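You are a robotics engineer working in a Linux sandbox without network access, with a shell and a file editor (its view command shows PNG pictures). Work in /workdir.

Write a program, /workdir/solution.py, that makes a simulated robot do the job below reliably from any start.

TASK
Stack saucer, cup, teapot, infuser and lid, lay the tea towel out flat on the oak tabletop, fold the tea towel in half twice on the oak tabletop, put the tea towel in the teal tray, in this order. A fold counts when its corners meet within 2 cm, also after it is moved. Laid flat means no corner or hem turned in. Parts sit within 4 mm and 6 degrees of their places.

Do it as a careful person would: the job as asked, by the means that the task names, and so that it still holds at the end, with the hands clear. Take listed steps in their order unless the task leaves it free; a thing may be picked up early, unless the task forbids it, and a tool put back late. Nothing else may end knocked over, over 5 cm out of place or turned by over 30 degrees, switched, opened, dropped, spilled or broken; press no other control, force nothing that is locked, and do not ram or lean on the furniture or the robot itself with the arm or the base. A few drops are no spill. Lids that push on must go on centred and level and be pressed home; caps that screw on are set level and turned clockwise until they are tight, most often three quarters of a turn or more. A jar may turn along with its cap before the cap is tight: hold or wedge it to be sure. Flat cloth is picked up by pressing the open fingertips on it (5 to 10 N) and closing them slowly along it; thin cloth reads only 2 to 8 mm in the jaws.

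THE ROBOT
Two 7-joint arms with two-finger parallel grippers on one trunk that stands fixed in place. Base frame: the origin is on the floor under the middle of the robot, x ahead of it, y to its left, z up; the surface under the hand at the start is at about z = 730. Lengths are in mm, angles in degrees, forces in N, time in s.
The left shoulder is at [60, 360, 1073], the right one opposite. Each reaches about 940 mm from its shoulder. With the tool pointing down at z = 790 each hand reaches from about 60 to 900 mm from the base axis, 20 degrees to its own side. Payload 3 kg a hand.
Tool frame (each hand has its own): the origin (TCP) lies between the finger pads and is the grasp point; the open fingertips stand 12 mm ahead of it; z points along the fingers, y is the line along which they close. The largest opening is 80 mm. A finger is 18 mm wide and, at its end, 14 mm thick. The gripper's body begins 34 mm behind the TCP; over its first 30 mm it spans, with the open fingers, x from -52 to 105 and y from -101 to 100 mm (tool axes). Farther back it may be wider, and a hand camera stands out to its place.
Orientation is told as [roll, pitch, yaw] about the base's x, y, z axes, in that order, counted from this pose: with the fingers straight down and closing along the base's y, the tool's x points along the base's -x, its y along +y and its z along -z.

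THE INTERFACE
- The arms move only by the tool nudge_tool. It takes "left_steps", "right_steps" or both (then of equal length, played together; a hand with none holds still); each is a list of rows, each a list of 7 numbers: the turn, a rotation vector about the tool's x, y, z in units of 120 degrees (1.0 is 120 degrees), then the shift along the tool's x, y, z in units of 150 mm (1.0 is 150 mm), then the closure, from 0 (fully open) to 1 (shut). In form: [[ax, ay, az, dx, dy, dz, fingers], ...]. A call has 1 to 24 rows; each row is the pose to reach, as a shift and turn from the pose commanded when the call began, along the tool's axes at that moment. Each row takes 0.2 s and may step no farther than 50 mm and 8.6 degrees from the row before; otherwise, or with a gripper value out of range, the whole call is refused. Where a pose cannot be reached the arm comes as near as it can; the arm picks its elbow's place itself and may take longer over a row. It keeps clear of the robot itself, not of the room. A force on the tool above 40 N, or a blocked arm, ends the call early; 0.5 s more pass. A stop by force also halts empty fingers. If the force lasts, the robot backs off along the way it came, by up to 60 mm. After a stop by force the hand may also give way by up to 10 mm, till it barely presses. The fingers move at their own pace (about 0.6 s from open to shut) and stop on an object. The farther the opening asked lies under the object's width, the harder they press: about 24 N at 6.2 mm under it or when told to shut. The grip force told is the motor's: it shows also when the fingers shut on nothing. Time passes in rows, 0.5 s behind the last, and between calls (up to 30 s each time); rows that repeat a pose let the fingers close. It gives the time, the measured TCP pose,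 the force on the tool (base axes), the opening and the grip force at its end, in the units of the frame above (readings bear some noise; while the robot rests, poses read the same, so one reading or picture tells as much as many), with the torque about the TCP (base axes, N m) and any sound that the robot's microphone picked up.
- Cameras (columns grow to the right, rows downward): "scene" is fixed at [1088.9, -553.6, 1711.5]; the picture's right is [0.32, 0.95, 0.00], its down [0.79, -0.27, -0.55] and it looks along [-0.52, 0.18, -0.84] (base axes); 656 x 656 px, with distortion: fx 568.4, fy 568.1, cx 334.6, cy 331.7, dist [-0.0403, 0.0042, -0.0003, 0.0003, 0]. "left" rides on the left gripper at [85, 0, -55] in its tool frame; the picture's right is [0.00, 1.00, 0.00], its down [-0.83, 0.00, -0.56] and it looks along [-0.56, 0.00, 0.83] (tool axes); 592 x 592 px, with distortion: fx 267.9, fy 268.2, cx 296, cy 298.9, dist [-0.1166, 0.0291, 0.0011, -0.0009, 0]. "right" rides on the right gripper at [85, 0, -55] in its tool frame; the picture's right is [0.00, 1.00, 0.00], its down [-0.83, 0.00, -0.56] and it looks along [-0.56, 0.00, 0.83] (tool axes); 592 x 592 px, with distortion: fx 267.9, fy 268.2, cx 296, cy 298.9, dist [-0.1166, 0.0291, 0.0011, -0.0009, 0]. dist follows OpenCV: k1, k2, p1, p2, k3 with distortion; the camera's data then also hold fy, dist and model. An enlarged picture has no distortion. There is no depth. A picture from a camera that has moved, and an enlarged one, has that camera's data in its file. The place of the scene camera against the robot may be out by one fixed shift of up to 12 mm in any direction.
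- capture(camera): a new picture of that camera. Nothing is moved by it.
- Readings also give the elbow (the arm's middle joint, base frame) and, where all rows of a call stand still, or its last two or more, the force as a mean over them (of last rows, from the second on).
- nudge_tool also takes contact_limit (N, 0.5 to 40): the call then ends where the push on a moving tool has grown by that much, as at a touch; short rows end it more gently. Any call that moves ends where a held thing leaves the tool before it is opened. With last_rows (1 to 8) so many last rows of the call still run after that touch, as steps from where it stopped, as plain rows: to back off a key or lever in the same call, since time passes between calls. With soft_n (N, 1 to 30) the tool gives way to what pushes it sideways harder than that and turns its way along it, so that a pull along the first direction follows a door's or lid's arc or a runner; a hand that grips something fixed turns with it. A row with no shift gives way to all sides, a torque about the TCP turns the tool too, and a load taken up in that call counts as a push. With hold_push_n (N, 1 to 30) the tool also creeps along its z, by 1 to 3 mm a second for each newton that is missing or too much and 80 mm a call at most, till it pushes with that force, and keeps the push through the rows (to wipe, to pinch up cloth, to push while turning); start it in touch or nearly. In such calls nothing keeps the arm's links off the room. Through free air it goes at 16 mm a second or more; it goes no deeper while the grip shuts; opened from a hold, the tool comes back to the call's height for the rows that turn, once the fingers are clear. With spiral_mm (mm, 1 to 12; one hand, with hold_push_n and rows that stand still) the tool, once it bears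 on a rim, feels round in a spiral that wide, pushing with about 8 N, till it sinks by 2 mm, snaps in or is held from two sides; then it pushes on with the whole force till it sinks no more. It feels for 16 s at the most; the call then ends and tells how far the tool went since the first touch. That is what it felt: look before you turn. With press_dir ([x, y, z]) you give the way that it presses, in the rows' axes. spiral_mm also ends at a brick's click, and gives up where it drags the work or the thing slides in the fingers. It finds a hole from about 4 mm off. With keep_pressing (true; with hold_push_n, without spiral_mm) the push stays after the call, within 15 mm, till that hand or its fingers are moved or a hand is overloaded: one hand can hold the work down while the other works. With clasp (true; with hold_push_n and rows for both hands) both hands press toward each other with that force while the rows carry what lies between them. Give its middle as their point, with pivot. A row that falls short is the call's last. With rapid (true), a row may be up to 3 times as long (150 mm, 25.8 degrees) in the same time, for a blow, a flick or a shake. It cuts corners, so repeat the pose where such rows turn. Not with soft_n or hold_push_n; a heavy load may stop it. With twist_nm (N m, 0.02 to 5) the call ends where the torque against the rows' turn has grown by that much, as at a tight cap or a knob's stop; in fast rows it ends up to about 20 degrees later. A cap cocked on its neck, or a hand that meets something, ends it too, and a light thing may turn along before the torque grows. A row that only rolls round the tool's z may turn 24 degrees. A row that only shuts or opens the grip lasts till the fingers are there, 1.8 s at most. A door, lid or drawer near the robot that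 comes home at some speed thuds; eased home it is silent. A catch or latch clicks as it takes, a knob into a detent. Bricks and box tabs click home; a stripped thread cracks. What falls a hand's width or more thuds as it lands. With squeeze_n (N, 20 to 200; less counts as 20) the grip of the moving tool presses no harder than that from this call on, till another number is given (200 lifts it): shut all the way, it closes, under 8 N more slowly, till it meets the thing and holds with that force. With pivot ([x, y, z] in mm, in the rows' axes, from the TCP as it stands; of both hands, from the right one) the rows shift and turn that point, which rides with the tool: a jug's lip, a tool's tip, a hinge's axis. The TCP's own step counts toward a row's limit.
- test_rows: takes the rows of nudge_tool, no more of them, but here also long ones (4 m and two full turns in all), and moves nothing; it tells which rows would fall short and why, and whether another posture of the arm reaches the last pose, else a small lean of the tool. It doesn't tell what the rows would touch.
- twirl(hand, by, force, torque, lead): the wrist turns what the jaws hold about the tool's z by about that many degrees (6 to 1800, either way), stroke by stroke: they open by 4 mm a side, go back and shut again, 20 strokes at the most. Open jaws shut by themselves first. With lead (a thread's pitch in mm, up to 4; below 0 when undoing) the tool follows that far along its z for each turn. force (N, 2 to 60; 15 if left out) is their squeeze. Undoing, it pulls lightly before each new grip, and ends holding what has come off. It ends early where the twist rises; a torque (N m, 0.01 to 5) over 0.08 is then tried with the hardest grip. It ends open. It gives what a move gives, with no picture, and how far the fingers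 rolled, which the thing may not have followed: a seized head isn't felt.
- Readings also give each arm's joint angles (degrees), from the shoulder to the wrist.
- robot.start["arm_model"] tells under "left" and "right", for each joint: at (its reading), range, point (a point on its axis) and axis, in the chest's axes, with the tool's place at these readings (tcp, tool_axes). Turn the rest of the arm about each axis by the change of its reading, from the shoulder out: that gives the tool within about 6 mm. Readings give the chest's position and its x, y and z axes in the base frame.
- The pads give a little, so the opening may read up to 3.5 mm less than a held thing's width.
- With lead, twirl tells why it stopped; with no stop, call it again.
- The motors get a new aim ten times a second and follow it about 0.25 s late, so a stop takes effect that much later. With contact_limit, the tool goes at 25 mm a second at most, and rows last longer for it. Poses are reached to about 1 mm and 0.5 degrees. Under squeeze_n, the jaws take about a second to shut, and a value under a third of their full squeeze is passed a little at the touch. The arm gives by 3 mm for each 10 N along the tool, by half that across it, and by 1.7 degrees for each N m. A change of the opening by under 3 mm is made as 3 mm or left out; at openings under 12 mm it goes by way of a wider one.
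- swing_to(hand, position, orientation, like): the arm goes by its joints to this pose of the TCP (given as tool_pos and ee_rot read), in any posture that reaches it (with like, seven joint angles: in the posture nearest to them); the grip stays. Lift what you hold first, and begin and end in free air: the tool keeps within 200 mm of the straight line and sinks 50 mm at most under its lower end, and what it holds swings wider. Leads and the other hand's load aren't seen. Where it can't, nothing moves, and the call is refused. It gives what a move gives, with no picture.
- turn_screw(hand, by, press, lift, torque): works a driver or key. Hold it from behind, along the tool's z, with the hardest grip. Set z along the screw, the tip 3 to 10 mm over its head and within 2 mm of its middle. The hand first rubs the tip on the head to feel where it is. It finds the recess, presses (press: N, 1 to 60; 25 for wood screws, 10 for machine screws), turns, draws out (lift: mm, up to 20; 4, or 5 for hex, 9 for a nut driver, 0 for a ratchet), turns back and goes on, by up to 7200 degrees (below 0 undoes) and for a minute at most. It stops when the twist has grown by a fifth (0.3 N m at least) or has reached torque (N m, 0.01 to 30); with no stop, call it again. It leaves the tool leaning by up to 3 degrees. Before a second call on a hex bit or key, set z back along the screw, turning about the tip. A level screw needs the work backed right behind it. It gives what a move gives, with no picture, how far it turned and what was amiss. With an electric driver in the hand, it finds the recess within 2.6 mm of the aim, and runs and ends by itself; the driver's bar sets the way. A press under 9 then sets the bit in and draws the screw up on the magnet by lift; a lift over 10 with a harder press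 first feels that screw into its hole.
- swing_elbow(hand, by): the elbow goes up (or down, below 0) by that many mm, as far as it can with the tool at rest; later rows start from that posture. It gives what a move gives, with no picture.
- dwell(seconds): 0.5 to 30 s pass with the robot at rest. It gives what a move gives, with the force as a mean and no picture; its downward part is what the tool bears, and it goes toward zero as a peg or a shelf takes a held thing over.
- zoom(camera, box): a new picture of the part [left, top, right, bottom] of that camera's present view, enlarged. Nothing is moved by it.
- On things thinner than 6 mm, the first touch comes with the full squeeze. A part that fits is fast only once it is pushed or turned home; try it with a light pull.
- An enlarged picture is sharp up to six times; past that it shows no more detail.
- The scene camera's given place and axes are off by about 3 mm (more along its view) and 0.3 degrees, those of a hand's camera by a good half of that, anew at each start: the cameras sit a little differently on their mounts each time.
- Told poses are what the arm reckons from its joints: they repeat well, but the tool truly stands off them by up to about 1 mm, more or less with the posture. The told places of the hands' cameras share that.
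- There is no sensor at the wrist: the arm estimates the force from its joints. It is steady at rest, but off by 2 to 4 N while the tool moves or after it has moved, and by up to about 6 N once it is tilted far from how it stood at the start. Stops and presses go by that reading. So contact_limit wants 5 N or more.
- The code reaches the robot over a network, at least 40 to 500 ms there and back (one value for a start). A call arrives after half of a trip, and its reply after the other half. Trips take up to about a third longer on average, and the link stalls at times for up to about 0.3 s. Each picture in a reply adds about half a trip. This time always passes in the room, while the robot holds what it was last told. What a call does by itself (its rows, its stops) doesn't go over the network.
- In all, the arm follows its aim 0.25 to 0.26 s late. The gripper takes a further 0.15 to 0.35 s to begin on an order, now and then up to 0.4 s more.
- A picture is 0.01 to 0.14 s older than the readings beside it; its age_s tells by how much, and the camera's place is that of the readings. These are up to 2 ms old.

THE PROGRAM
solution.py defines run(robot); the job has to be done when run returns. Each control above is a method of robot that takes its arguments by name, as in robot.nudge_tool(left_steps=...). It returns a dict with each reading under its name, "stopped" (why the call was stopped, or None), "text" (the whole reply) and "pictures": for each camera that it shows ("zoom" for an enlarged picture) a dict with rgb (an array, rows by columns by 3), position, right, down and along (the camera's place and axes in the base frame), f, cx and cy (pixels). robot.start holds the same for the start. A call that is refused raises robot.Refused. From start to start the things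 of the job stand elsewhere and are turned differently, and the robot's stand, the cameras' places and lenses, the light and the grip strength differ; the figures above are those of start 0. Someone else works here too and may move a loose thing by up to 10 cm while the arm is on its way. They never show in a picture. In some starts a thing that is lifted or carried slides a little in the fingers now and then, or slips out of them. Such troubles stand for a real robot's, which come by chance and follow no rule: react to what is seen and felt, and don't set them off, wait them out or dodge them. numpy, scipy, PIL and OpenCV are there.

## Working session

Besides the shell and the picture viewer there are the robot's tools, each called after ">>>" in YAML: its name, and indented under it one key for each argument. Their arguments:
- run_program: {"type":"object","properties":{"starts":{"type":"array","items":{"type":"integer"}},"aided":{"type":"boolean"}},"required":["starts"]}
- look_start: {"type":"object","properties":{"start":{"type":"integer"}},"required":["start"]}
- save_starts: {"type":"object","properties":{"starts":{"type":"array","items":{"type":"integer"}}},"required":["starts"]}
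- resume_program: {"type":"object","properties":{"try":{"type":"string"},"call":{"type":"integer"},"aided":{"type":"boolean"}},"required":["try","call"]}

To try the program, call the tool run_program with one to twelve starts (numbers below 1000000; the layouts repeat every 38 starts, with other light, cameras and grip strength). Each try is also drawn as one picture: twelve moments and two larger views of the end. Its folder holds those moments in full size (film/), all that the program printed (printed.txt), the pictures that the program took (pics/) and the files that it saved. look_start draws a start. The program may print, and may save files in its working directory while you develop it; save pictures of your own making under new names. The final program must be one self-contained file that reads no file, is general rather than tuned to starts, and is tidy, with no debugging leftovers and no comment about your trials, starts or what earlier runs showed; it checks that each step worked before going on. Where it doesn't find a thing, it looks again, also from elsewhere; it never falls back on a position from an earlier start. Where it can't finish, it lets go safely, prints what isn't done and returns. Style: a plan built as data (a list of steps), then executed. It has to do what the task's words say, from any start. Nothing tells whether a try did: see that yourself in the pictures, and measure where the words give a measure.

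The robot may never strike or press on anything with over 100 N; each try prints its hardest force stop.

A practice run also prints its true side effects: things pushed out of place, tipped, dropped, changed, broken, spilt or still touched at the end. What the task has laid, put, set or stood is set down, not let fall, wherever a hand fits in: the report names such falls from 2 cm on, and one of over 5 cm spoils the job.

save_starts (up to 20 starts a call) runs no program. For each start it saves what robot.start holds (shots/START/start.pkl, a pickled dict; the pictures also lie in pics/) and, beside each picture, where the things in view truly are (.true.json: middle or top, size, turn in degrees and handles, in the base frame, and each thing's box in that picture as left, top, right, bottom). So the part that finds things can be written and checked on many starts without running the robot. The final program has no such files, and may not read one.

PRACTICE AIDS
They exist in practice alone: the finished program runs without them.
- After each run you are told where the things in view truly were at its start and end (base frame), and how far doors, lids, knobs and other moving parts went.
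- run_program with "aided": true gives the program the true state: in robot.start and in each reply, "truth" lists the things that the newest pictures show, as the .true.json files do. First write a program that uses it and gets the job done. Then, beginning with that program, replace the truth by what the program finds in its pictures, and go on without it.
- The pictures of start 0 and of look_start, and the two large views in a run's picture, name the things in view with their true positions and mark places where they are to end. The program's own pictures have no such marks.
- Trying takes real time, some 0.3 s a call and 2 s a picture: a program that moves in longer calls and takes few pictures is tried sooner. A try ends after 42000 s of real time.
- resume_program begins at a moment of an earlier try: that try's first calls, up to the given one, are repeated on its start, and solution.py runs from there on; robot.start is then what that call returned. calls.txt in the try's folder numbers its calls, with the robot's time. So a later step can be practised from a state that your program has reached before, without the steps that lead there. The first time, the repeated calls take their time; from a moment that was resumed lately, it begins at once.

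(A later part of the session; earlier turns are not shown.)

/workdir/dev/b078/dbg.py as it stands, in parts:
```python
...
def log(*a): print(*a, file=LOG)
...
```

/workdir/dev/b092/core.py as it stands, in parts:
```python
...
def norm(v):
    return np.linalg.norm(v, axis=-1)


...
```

```bash
cd /workdir; sed -n 330,620p dev/towel.py
```

```text
def make_room(job, keeper, corner, edge):
    """Moves the keeper so that the other hand can pinch the corner an edge away, drawing that along if need be.

    Gives the corner's new place.
    """
    job.park(other(keeper))
    p, axes = job.rig.aim[keeper]
    places = Frame(p, 0.0).grid(180.0, 180.0, 20.0, 62.0)
    away = at_height(places - corner, 0.0)
    drawn = np.maximum(norm(away) - edge + 32.0, 0.0)
    corners = corner + unit(away) * drawn[..., None]
    stage = {keeper: (places, yaw_of(axes) + wrap(heading(away) - heading(p - corner)))}
    costs = edge_cost(job, keeper, *stage[keeper], corners, 20.0) + norm(places - p) / 8.0 + drawn / 5.0
    costs += lacking(norm(away), edge - 55.0) + lacking(norm(places - p), 70.0, 5.0)
    index = choose(job, "make room at the towel's corner", costs, lambda index: legs_through(job, [candidate(index, costs.shape, stage)]))
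    convey(job, [candidate(index, costs.shape, stage)], step=25.0)
    return corners[index]


def free_corners(job, held, places):
    """The corners that lie free near places, given by the lengths of their edges to a held one: (cost, edge, tip)."""
    tips, found = Outline([job.look(np.mean(list(places.values()), 0), 370.0)], job.table).tips(), []
    note('tips', [job.table.local(x) for x in places.values()], [(job.table.local(tip.point)[:2].astype(int), int(tip.angle), int(min(tip.free, 999))) for tip in tips], 'towel')
    for (edge, place), tip in product(places.items(), tips):
        off = norm(tip.point - place)
        if edge - 130.0 < norm(tip.point - held) < edge + 5.0 and off < 110.0 and abs(tip.angle - 95.0) < 28.0 and tip.free > 57.0:
            found.append((off / 5.0 + abs(tip.angle - 95.0) + lacking(tip.free, 85.0, 2.5) + (edge - TOWEL[1]) / 2.5, edge, tip))
    return sorted(found, key=lambda option: option[0])


def take_next_corner(job, keeper, places):
    """Lets the other hand go and pinches with it a corner next to the keeper's. Gives the length of that edge."""
    hand, grip, cramped = other(keeper), NIP, False
    for _ in range(4):
        lean_away(job, keeper, places[min(places)])
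        release(job, [hand] if job.rig.gap[hand] < OPEN else [])
        held = at_height(job.rig.aim[keeper][0], TABLE_Z)
        corners, options = free_corners(job, held, places), []
        if not corners:
            raise Failed("the towel's next corner did not show")
        for doubt, edge, tip in corners:
            ways = across_line(tip.pinches, tip.point - held) * bool(clear_of_trays(job, tip.point) > 0.0)
            for cost, poses in press_poses(job, hand, ways, grip.gap):
                cost += lifting_cost(job, stage_of({keeper: job.rig.aim[keeper], **poses})) / 2
                options += [(cost + doubt, poses)] * bool(cramped or cost < 110.0)
        try:
            poses = reachable(job, options, grip.gap)
        except Failed:
            _, edge, tip = corners[0]
            places, cramped = {edge: make_room(job, keeper, tip.point, edge)}, True
            continue
        _, edge, tip = min(corners, key=lambda corner: norm(corner[2].point - poses[hand][0]))
        if pinch(job, poses, grip):
            return edge
        places, grip = {edge: tip.point}, WIDE_NIP
    raise Failed("the towel's next corner was not gripped")


def lane(job):
    """The line between the trays, as a place along the table's v, that the towel is best laid along and folded on."""
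    vs = np.arange(-120.0, 120.0, 4.0)
    lines = job.table.at(np.linspace(-270.0, 120.0, 14), vs[:, None])
    room = clear_of_trays(job, lines).min(1)
    costs = lacking(room, TOWEL[1] / 2 + 45.0, 20.0) + lacking(room, TOWEL[1] / 2 + 10.0, 1.0)
    costs += creasing_cost(job, job.table.at(FLAT_AT, vs), np.full_like(vs, job.table.angle + 90.0), TOWEL[1]) / 4.0
    return vs[np.argmin(costs)]


def spread(job, keeper=None):
    """Draws the towel by the two held corners onto the table, and lets them drop just past its near edge.

    If it does not come out in its full width, a corner that was taken in the air may be twisted: it is turned.
    """
    middle = lane(job)
    lays = lays_over(job, np.arange(-342.0, -279.0, 12.0), middle + np.arange(-48.0, 25.0, 12.0), -90.0, 1.0)
    u, v, _ = job.table.local(lays.at(0.0, 0.0)).T
    costs = np.abs(u + 318.0) / 2.0 + np.abs(v - middle) / 2.0
    costs += lacking(clear_of_trays(job, job.table.at(-100.0, v)), TOWEL[1] / 2 + 10.0, 3.0)
    for twist in (0.0, -150.0, 300.0) if keeper else (0.0,):
        lay = best_lay(job, "spread the towel", lays, costs, 235.0, SPREAD, {keeper: twist * job.winding})
        span = hang_taut(job, lay, SPREAD, SHORT_SPAN + 10.0)
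        if span > SHORT_SPAN:
            raise Failed("the hands did not have a short edge of the towel")
        note('edge', 'held', keeper, twist * job.winding, [int(wrap(g)) for g in lay.grips])
        convey(job, lay.stages(span - 6.0, SPREAD), step=30.0)
        job.towel = lay.at(0.0, 200.0)
        width = scene_width(job, Frame(lay.at(0.0, 275.0), job.table.angle))
        note('share', width, 'towel')
        if width > TOWEL[1] - 35.0:
            break
        convey(job, lay.stages(span - 6.0, SPREAD[2::-1]))
        if width < 60.0:
            break
    if width <= TOWEL[1] - 35.0:
        raise Failed("the towel did not open on the table")
    job.winding = 0.0
    apart = lay.stages(span + 60.0, ((-8.0, 48.0),))
    clear = all(job.clearance(*pose, 50.0, job.posts()) > 15.0 for pose in poses_of(apart[0]).values())
    release(job, HANDS, 50.0, apart * clear)


def slide(job, ways, shift, turned=0.0):
    """Presses on the cloth in one of some ways (a cost, the middle, the yaw) and slides it, turning as well."""
    posts, options = job.posts(), []
    for hand in HANDS:
        for cost, poses in press_poses(job, hand, ways, OPEN):
            p, axes = poses[hand]
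            final = turn(UP, turned) @ axes
            if abs(wrist_roll(hand, p + shift, yaw_of(final)) - wrist_roll(hand, p, yaw_of(axes)) - turned) < 120.0:
                options.append((cost + pressing_cost(job, hand, p + shift, final, OPEN, posts), poses))
    poses = reachable(job, options, OPEN)
    (hand, (_, axes)), = poses.items()
    press(job, poses, OPEN, 6.5)
    job.rig.move(hand, (job.rig.aim[hand][0] + shift, turn(UP, turned) @ axes), (), step=13.0, swing=7.0,
                 hold_push_n=6.5, press_dir=[float(x) for x in -axes[2]])
    release(job, [hand], OPEN)


def draw_onto_table(job):
    """Draws the towel by its far end until the near end has come up over the table's edge."""
    outline = see_towel(job)
    note('laid', outline, 'towel')
    u, v, _ = job.table.local(outline.rim).T
    if u.max() < -170.0:
        raise Failed("too little of the towel lay on the table")
    middles = [np.mean([v[band].min(), v[band].max()]) if band.any() else 0.0
               for band in (np.abs(u - u.max() + 60.0) < 30.0, np.abs(u + 240.0) < 20.0)]
    end = np.median(u[(u > u.max() - 90.0) & (np.abs(v - middles[0]) < 60.0) | (u == u.max())])
    skew = np.clip(np.degrees(np.arctan2(middles[0] - middles[1], max(end + 180.0, 150.0))), -10.0, 10.0)
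    point = job.table.at(end - 20.0, middles[0])
    goal = job.table.at(FLAT_AT + TOWEL[0] / 2 - 20.0, np.clip(lane(job), middles[0] - 25.0, middles[0] + 25.0))
    note('draw', skew, job.table.local(point), job.table.local(goal))
    slide(job, [(0.0, point, job.table.angle + skew)], goal - point, -skew)
    job.towel = goal - job.table.u * 180.0


def set_down_cloth(job):
    """Opens the hands, after laying whatever cloth they hold on the free part of the table."""
    holders = sorted((hand for hand in HANDS if job.holds(hand)), key=lambda hand: spare_reach(hand, job.table.at(-100.0, 0.0, 50.0)))
    release(job, [hand for hand in HANDS if hand not in holders[-1:] and job.rig.gap[hand] < OPEN], OPEN)
    for hand in holders[-1:]:
        with suppress(Stuck):
            job.park(other(hand))
        ends = job.table.grid(200.0, 120.0, 20.0)[:, :, None]
        yaws = yaw_of(job.rig.aim[hand][1]) + np.array([0.0, -60.0, 60.0])
        stages = [{hand: (ends + job.table.u * u + UP * h, yaws)} for u, h in ((160.0, 470.0), (150.0, 330.0), (0.0, 35.0))]
        costs = sum(stage_cost(job, stage) for stage in stages) + norm(ends - job.table.at(-150.0, -20.0)) / 5.0
        costs += lacking(clear_of_china(job, ends), 130.0) + lacking(-job.table.outside(TABLE_HALF, ends), 80.0)
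        lift = raised(job, [hand], 300.0)

        def legs_of(index):
            return legs_through(job, [lift] + [candidate(index, costs.shape, stage) for stage in stages])

        with suppress(Failed):
            job.rig.play(legs_of(choose(job, "set the towel down", costs, legs_of)), step=35.0, persist=4)
        job.towel = at_height(job.rig.aim[hand][0], TABLE_Z) + job.table.u * 80.0
        release(job, [hand], OPEN)


def short_edges(outline):
    """Pairs of square corners, with costs, that lie a short edge apart on a towel that is mostly open."""
    pairs = []
    for a, b in combinations(outline.tips(), 2):
        flaws = abs(norm(a.point - b.point) - TOWEL[1]), abs(a.angle - 90.0), abs(b.angle - 90.0)
        depth = abs(np.cross(unit(a.point - b.point), outline.middle - a.point)[2])
        if outline.area > 0.65 * TOWEL.prod() and flaws[0] < 40.0 and max(flaws[1:]) < 22.0 and depth > 145.0:
            pairs.append((sum(flaws) / 2.0, a, b))
    return pairs


def leave_diagonal(job, keeper, lays, costs):
    """From both hands on a diagonal, gets to a short edge, by way of a long one if the other corner lies covered.

    Gives the hand that still has a corner which was taken in the air, if any.
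    """
    lay = lay_trailing(job, BY_DIAGONAL, keeper, lays, costs)
    job.winding = winding(keeper, lay.side)
    places = {edge: next_corner(lay, BY_DIAGONAL, hand) for edge, hand in zip(TOWEL, (other(keeper), keeper))}
    if take_next_corner(job, keeper, places) == TOWEL[1]:
        return keeper
    second, lays, costs = plan_trailing(job, BY_LONG_EDGE, {other(keeper)})
    lay = lay_trailing(job, BY_LONG_EDGE, second, lays, costs)
    take_next_corner(job, second, {TOWEL[1]: next_corner(lay, BY_LONG_EDGE, second)})
    return keeper if second == keeper else None


def take_short_edge(job):
    """From the towel in one hand or both, gets to both holding the ends of a short edge. Gives what leave_diagonal gives."""
    holder = max((hand for hand in HANDS if job.holds(hand)), key=lambda hand: hand in job.cornered)
    for count in range(4):
        taker = other(holder)
        if job.holds(taker):
            hand_over(job, holder)
        else:
            release(job, [taker] if job.rig.gap[taker] < OPEN else [], OPEN)
            job.park(taker)
        if job.rig.twisted(taker):
            job.park(taker)
        length, holder = take_lowest_corner(job, holder, (-70.0, 0.0, 70.0)[job.rounds % 3]), taker
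        if length > 410.0 - 10.0 * count:
            keeper, lays, costs = plan_trailing(job, BY_DIAGONAL, job.cornered)
            if keeper in job.cornered or count:
                return leave_diagonal(job, keeper, lays, costs)
    raise Failed("the towel did not hang open")


def far_edge(job, outline):
    """The same for the far end of a towel that is nearly flat. Spread by that end, it is turned over."""
    frame, size = outline.box(job.table.angle)
    tips = []
    for side in (-1.0, 1.0):
        point = outline.rim[np.argmin(norm(outline.rim - frame.at(size[0] / 2, side * size[1] / 2)))]
        middle = point - frame.u * 30.0 - frame.v * side * 14.0
        tips.append(Tip(point, 90.0, [(abs(skew) / 3.0, middle, frame.angle + 90.0 + skew) for skew in np.arange(-40.0, 41.0, 20.0)]))
    nearly_flat = outline.area > 0.8 * TOWEL.prod() and size[0] > size[1] and norm(tips[0].point - tips[1].point) > 215.0
    return [(0.0, *tips)] * bool(nearly_flat)


def take_far_edge(job):
    """Pinches the far corners of a towel that is nearly flat, after sliding it nearer if they are out of reach."""
    pairs, (frame, _) = far_edge(job, job.outline), job.outline.box(job.table.angle)
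    u, v, _ = job.table.local(frame.centre)
    if not pairs or u < FLAT_AT - 40.0:
        return take_two(job, pairs)
    if take_two(job, pairs, 90.0):
        return True
    job.towel = job.table.at(FLAT_AT - 65.0, np.clip(0.0, v - 25.0, v + 25.0))
    slide(job, [(x / 5.0, frame.at(x - 100.0, 0.0), frame.angle) for x in (0.0, 50.0, 100.0)], job.towel - frame.centre)
    job.outline = see_towel(job)
    return take_two(job, far_edge(job, job.outline))


def open_out(job):
    """One round of getting a short edge into the hands and spreading the towel by it."""
    job.rounds, keeper = job.rounds + 1, None
    if len(job.free_hands()) < 2:
        keeper = take_short_edge(job)
    elif not (job.respread < 2 and take_far_edge(job) or job.respread == 0 and take_two(job, short_edges(job.outline))):
        job.respread = 0
        take_anywhere(job, job.outline)
        keeper = take_short_edge(job)
    spread(job, keeper)
    draw_onto_table(job)


def stroke_out(job, corner, inward, depth):
    """Strokes a corner that is turned up so far outward with shut fingers, and presses it down."""
    start, stroke = corner + inward * (2.0 * depth + 35.0), -inward * (depth + 35.0)
    posts, ways = job.posts(), [(0.0, start, heading(inward) + yaw) for yaw in (0.0, 90.0)]
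    poses = reachable(job, [(cost + pressing_cost(job, hand, poses[hand][0] + stroke, poses[hand][1], 0.0, posts), poses)
                            for hand in HANDS for cost, poses in press_poses(job, hand, ways, 0.0)], 0.0)
    (hand, (p, _)), = poses.items()
    touch_down(job, poses, 0.0)
    job.rig.move(hand, (p + UP * 3.5,), (p + UP * 3.5 + stroke,), step=10.0)
    bear(job, poses, 9.0)
    release(job, [hand], 0.0)


def lies_flat(job, strokes=2):
    """Looks from right above and tells whether the towel lies flat on the tabletop, after stroking out small flaws at corners."""
    job.outline = see_towel(job, closely=True)
    frame, size = job.outline.box(job.table.angle)
    (corners, deepest), blunt = job.outline.dents(frame, size), job.outline.bluntness(frame, size)
    note('flat', job.table.local(frame.centre), frame.angle - job.table.angle, size, corners, deepest, blunt, 'towel')
    on_top = job.table.outside(TABLE_HALF, job.outline.rim).max() < 6.0 and clear_of_trays(job, job.outline.rim).min() > -6.0
    if not on_top or np.any(size < TOWEL - 6.0) or corners.max() > 40.0:
        return False
    flaws = np.flatnonzero((blunt > 12.0) | (corners > 18.0))
    if not (strokes and len(flaws)):
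        return not len(flaws) and deepest < 13.0
    for i in flaws:
        signs = np.array(list(product((-1.0, 1.0), repeat=2))[i])
        with suppress(Stuck):
            stroke_out(job, frame.at(*signs * size / 2), unit(frame.centre - frame.at(*signs)), corners[i] + 3.0); miss(job, 'stroked')
    return lies_flat(job, strokes - 1)


def lay_flat(job):
    """Opens the towel out once, from however it lies or hangs, and checks it."""
    stuck = sum(isinstance(failure, Stuck) for failure in job.failures[-2:]) == 2
    if stuck or len(job.failures) > 3 or job.crease is not None:
        job.crease = None
        set_down_cloth(job)
    if len(job.free_hands()) == 2:
        job.failures.clear()
        release(job, [hand for hand in HANDS if job.rig.gap[hand] < OPEN], OPEN)
        job.outline = job.outline or see_towel(job)
    open_out(job)
    if not lies_flat(job):
        raise Failed("a corner or hem of the towel is turned in")
```

```bash
cd /workdir; cat > /tmp/mine2.py <<'EOF'
import glob,re,sys,numpy as np,ast
for f in sorted(sum([glob.glob('/workdir/runs/%s_*/log.txt'%r) for r in sys.argv[1:]],[])):
    L=open(f).read().split('\n'); s=f.split('/')[3][:12].replace('_start','/'); span=0
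    for l in L:
        m=re.search(r'> stretch ([\d.]+)',l)
        if m: span=float(m.group(1))
        m=re.search(r'> (crown|longedge|edge) l:c(\d)@(\d+) r:c(\d)@(\d+)',l)
        if m:
            a,b=int(m.group(2)),int(m.group(4)); k={'crown':'D','longedge':'L','edge':'e'}[m.group(1)]
            s+=' %s%s'%(k,('+' if a%2==0 else '-')+'%d'%(span+int(m.group(3))+int(m.group(5))) if k=='D' and (a-b)%2==0 else '?' if k=='D' else '')
        m=re.search(r'> flat .*TRUE(\[\[.*?\]\]) ([\d.]+)',l)
        if m and float(m.group(2))>0.93:
            C=np.array(ast.literal_eval(m.group(1)),float); a=(C[3]+C[2]-C[0]-C[1])[:2]; b=(C[1]+C[2]-C[0]-C[3])[:2]
            s+=' [%d]'%(a@b/np.linalg.norm(a)/np.linalg.norm(b)*392)
    print(s)
EOF
python /tmp/mine2.py 069 072 086; grep -B3 "> crown" runs/086_start652/log.txt | cut -c1-330 | head -8
```

```text
069/570 D-476 e [36] D+477 e e [34] D+523 e e [16] D+510 e [12] D+523 e e [47] D+508 e [35]
069/571 D-508 e [-7] D-519 e [-4]
069/572 D-512 e e e D-523 e [2] e [1] e [2] D+513 e [8] e [7] D+498 e e [4] D-488 e e e
069/573 D-511 e D-516 D-517 e [-4] D+519 e e [10] D+513 e [12]
069/574 D-493 e [39] D-489 e [36] D+517 e [26] D-490 e e e D-511 e [-4] D-471 e e e D-529
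069/575 D-504 e e e D-518 e [5] D+520 e e [46] D+505 e [39] D+517 e [52] D-502 e [4]
069/577 D-514 D-517 e [-6] D-500 e [-8] e [-2] e [1] D-510 e [-11]
069/578 D-515 e e e D-521 e D+488 e D+503 D+518 e e [16] D-524 e [10] D+506 D+515 D+511 e [77]
069/579 D-497 e [-3] D+543 e e [7] D+520 e [10] e [5] D+520 e [10] D+527 e
069/582 D-513 e e e D-522 D-440 e [-2] D-508 D-516 e [-7] D-473 D-511
069/596 D-512 e e e D-535 D-533 D-519 e [-9] e [-8] D-512 D-521 D-522 e [-11]
069/602 D-512 e e e D-501 D-497 D-507 D-532 D-514
072/608 D-499 e [16] D-498 L e [1] D+505 e e [13] D+516 e [14] D+509 L
072/609 D-522 e [-6] D-523 L e [0] D-525 e [-6] D-486 L e e
072/610 D-520 L e [11] D-510 e [-1] D+522 e [9]
072/611 D-518 e [0] D+503 e [7]
072/612 D-493 D-524 e [0] D+477 e [23] e [24] D+490 e [27] D+488 e [28] D+532 e [32] e [19] D+475 e [31] D+523 e [30]
072/613 D-497 L D-507 D-518 L e [0] D+517 e [7]
072/615 D-510 e [-11] D-515 L e e e D-513 D-516 e e [-7] D-542 L
072/617 D-523 e [16] e [7] D+521 e [9] D+523 e [14]
072/620 D-510 L e [2] D+512 e [8] D+502 L D-524 D-515 e D-504 L e
072/623 D-504 e [-5] D-509 e [-3] D-505 e [-7] D-519
072/634 D-518 L e [7] D-504 e [-4] D+523 e [8] D+534 L e D-508 e [14] e [7]
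072/640 D-512 L e [0] D-523 e [-8] D+522 e [5] D-516 e [-13]
086/649 D-505 e [-6] D+522 L e e e D+544 L e [9]
086/652 D-509 e [-3] D? D-500 e [-9]
086/653 D-519 e [-7] D-513 e [-9]
086/655 D-510 e [-4] D+483 e [8] D+530 e [10]
086/658 D-516 L e e e D-514 e [-8]
086/661 D-496 L e D-521 e [-7] D+515 e [13]
086/662 D-523 D-517 D-528 D-518 e D-529 e [-14] e [-10]
086/665 D-521 e [2] D-513 e [-4] D+489
086/667 D-524 L e [-1] D-509 L e e e
086/670 D-502 e [-5] D+510 e e e
086/674 D-511 e [-4] D-500 e [56] [55] [58] e [-4] D+477 e [12] D+519 e [11]
086/681 D-478 D-494 e [-7] D-525 L e e e D-536 e [-4]
   > convey TRUE[[-97,-38,44],[-133,61,293],[-159,-222,40],[-134,-314,292]] 0.25
#74 nudge_tool L[7] [477.8, 64.5, 1004.6] [-0.1, -0.2, -89.5] F[0.8, -3.0, 0.4] w2.0/39 q[9,-2,26,131,1,51,-55] R[7] [479.9, -404.4, 1004.7] [0.1, -0.4, 90.3] F[-0.1, 3.2, -1.5] w2.0/39 q[2,-17,-8,147,-3,50,-94] t=116.3 real=10 STOP stopped in row 7 (left hand): the force on the tool changed by as much as was asked; the commande
   > stretch 468.90 TRUE[[-162,-41,94],[-133,118,293],[-93,-211,90],[-134,-371,291]] 0.28
   > crown l:c1@18 r:c3@23 sides[256,388,260,385] left -1.0
--
   > convey TRUE[[-133,-269,270],[-133,-288,284],[-164,51,223],[-136,36,307]] 0.26
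#430 nudge_tool L[9] [476.1, 22.3, 1009.9] [-0.1, -0.6, -90.2] F[0.6, -3.7, 0.3] w2.0/39 q[15,2,24,126,0,52,-51] R[9] [480.7, -363.2, 1005.6] [0.1, 0.3, 90.3] F[1.3, 3.5, -0.1] w2.4/39 q[4,-17,-4,147,-2,50,-89] t=774.7 real=10 STOP stopped in row 6 (right hand): the force on the tool changed by as much as was asked; the commande
   > stretch 385.55 TRUE[[-133,-310,270],[-133,-329,284],[-167,48,262],[-135,77,306]] 0.23
```

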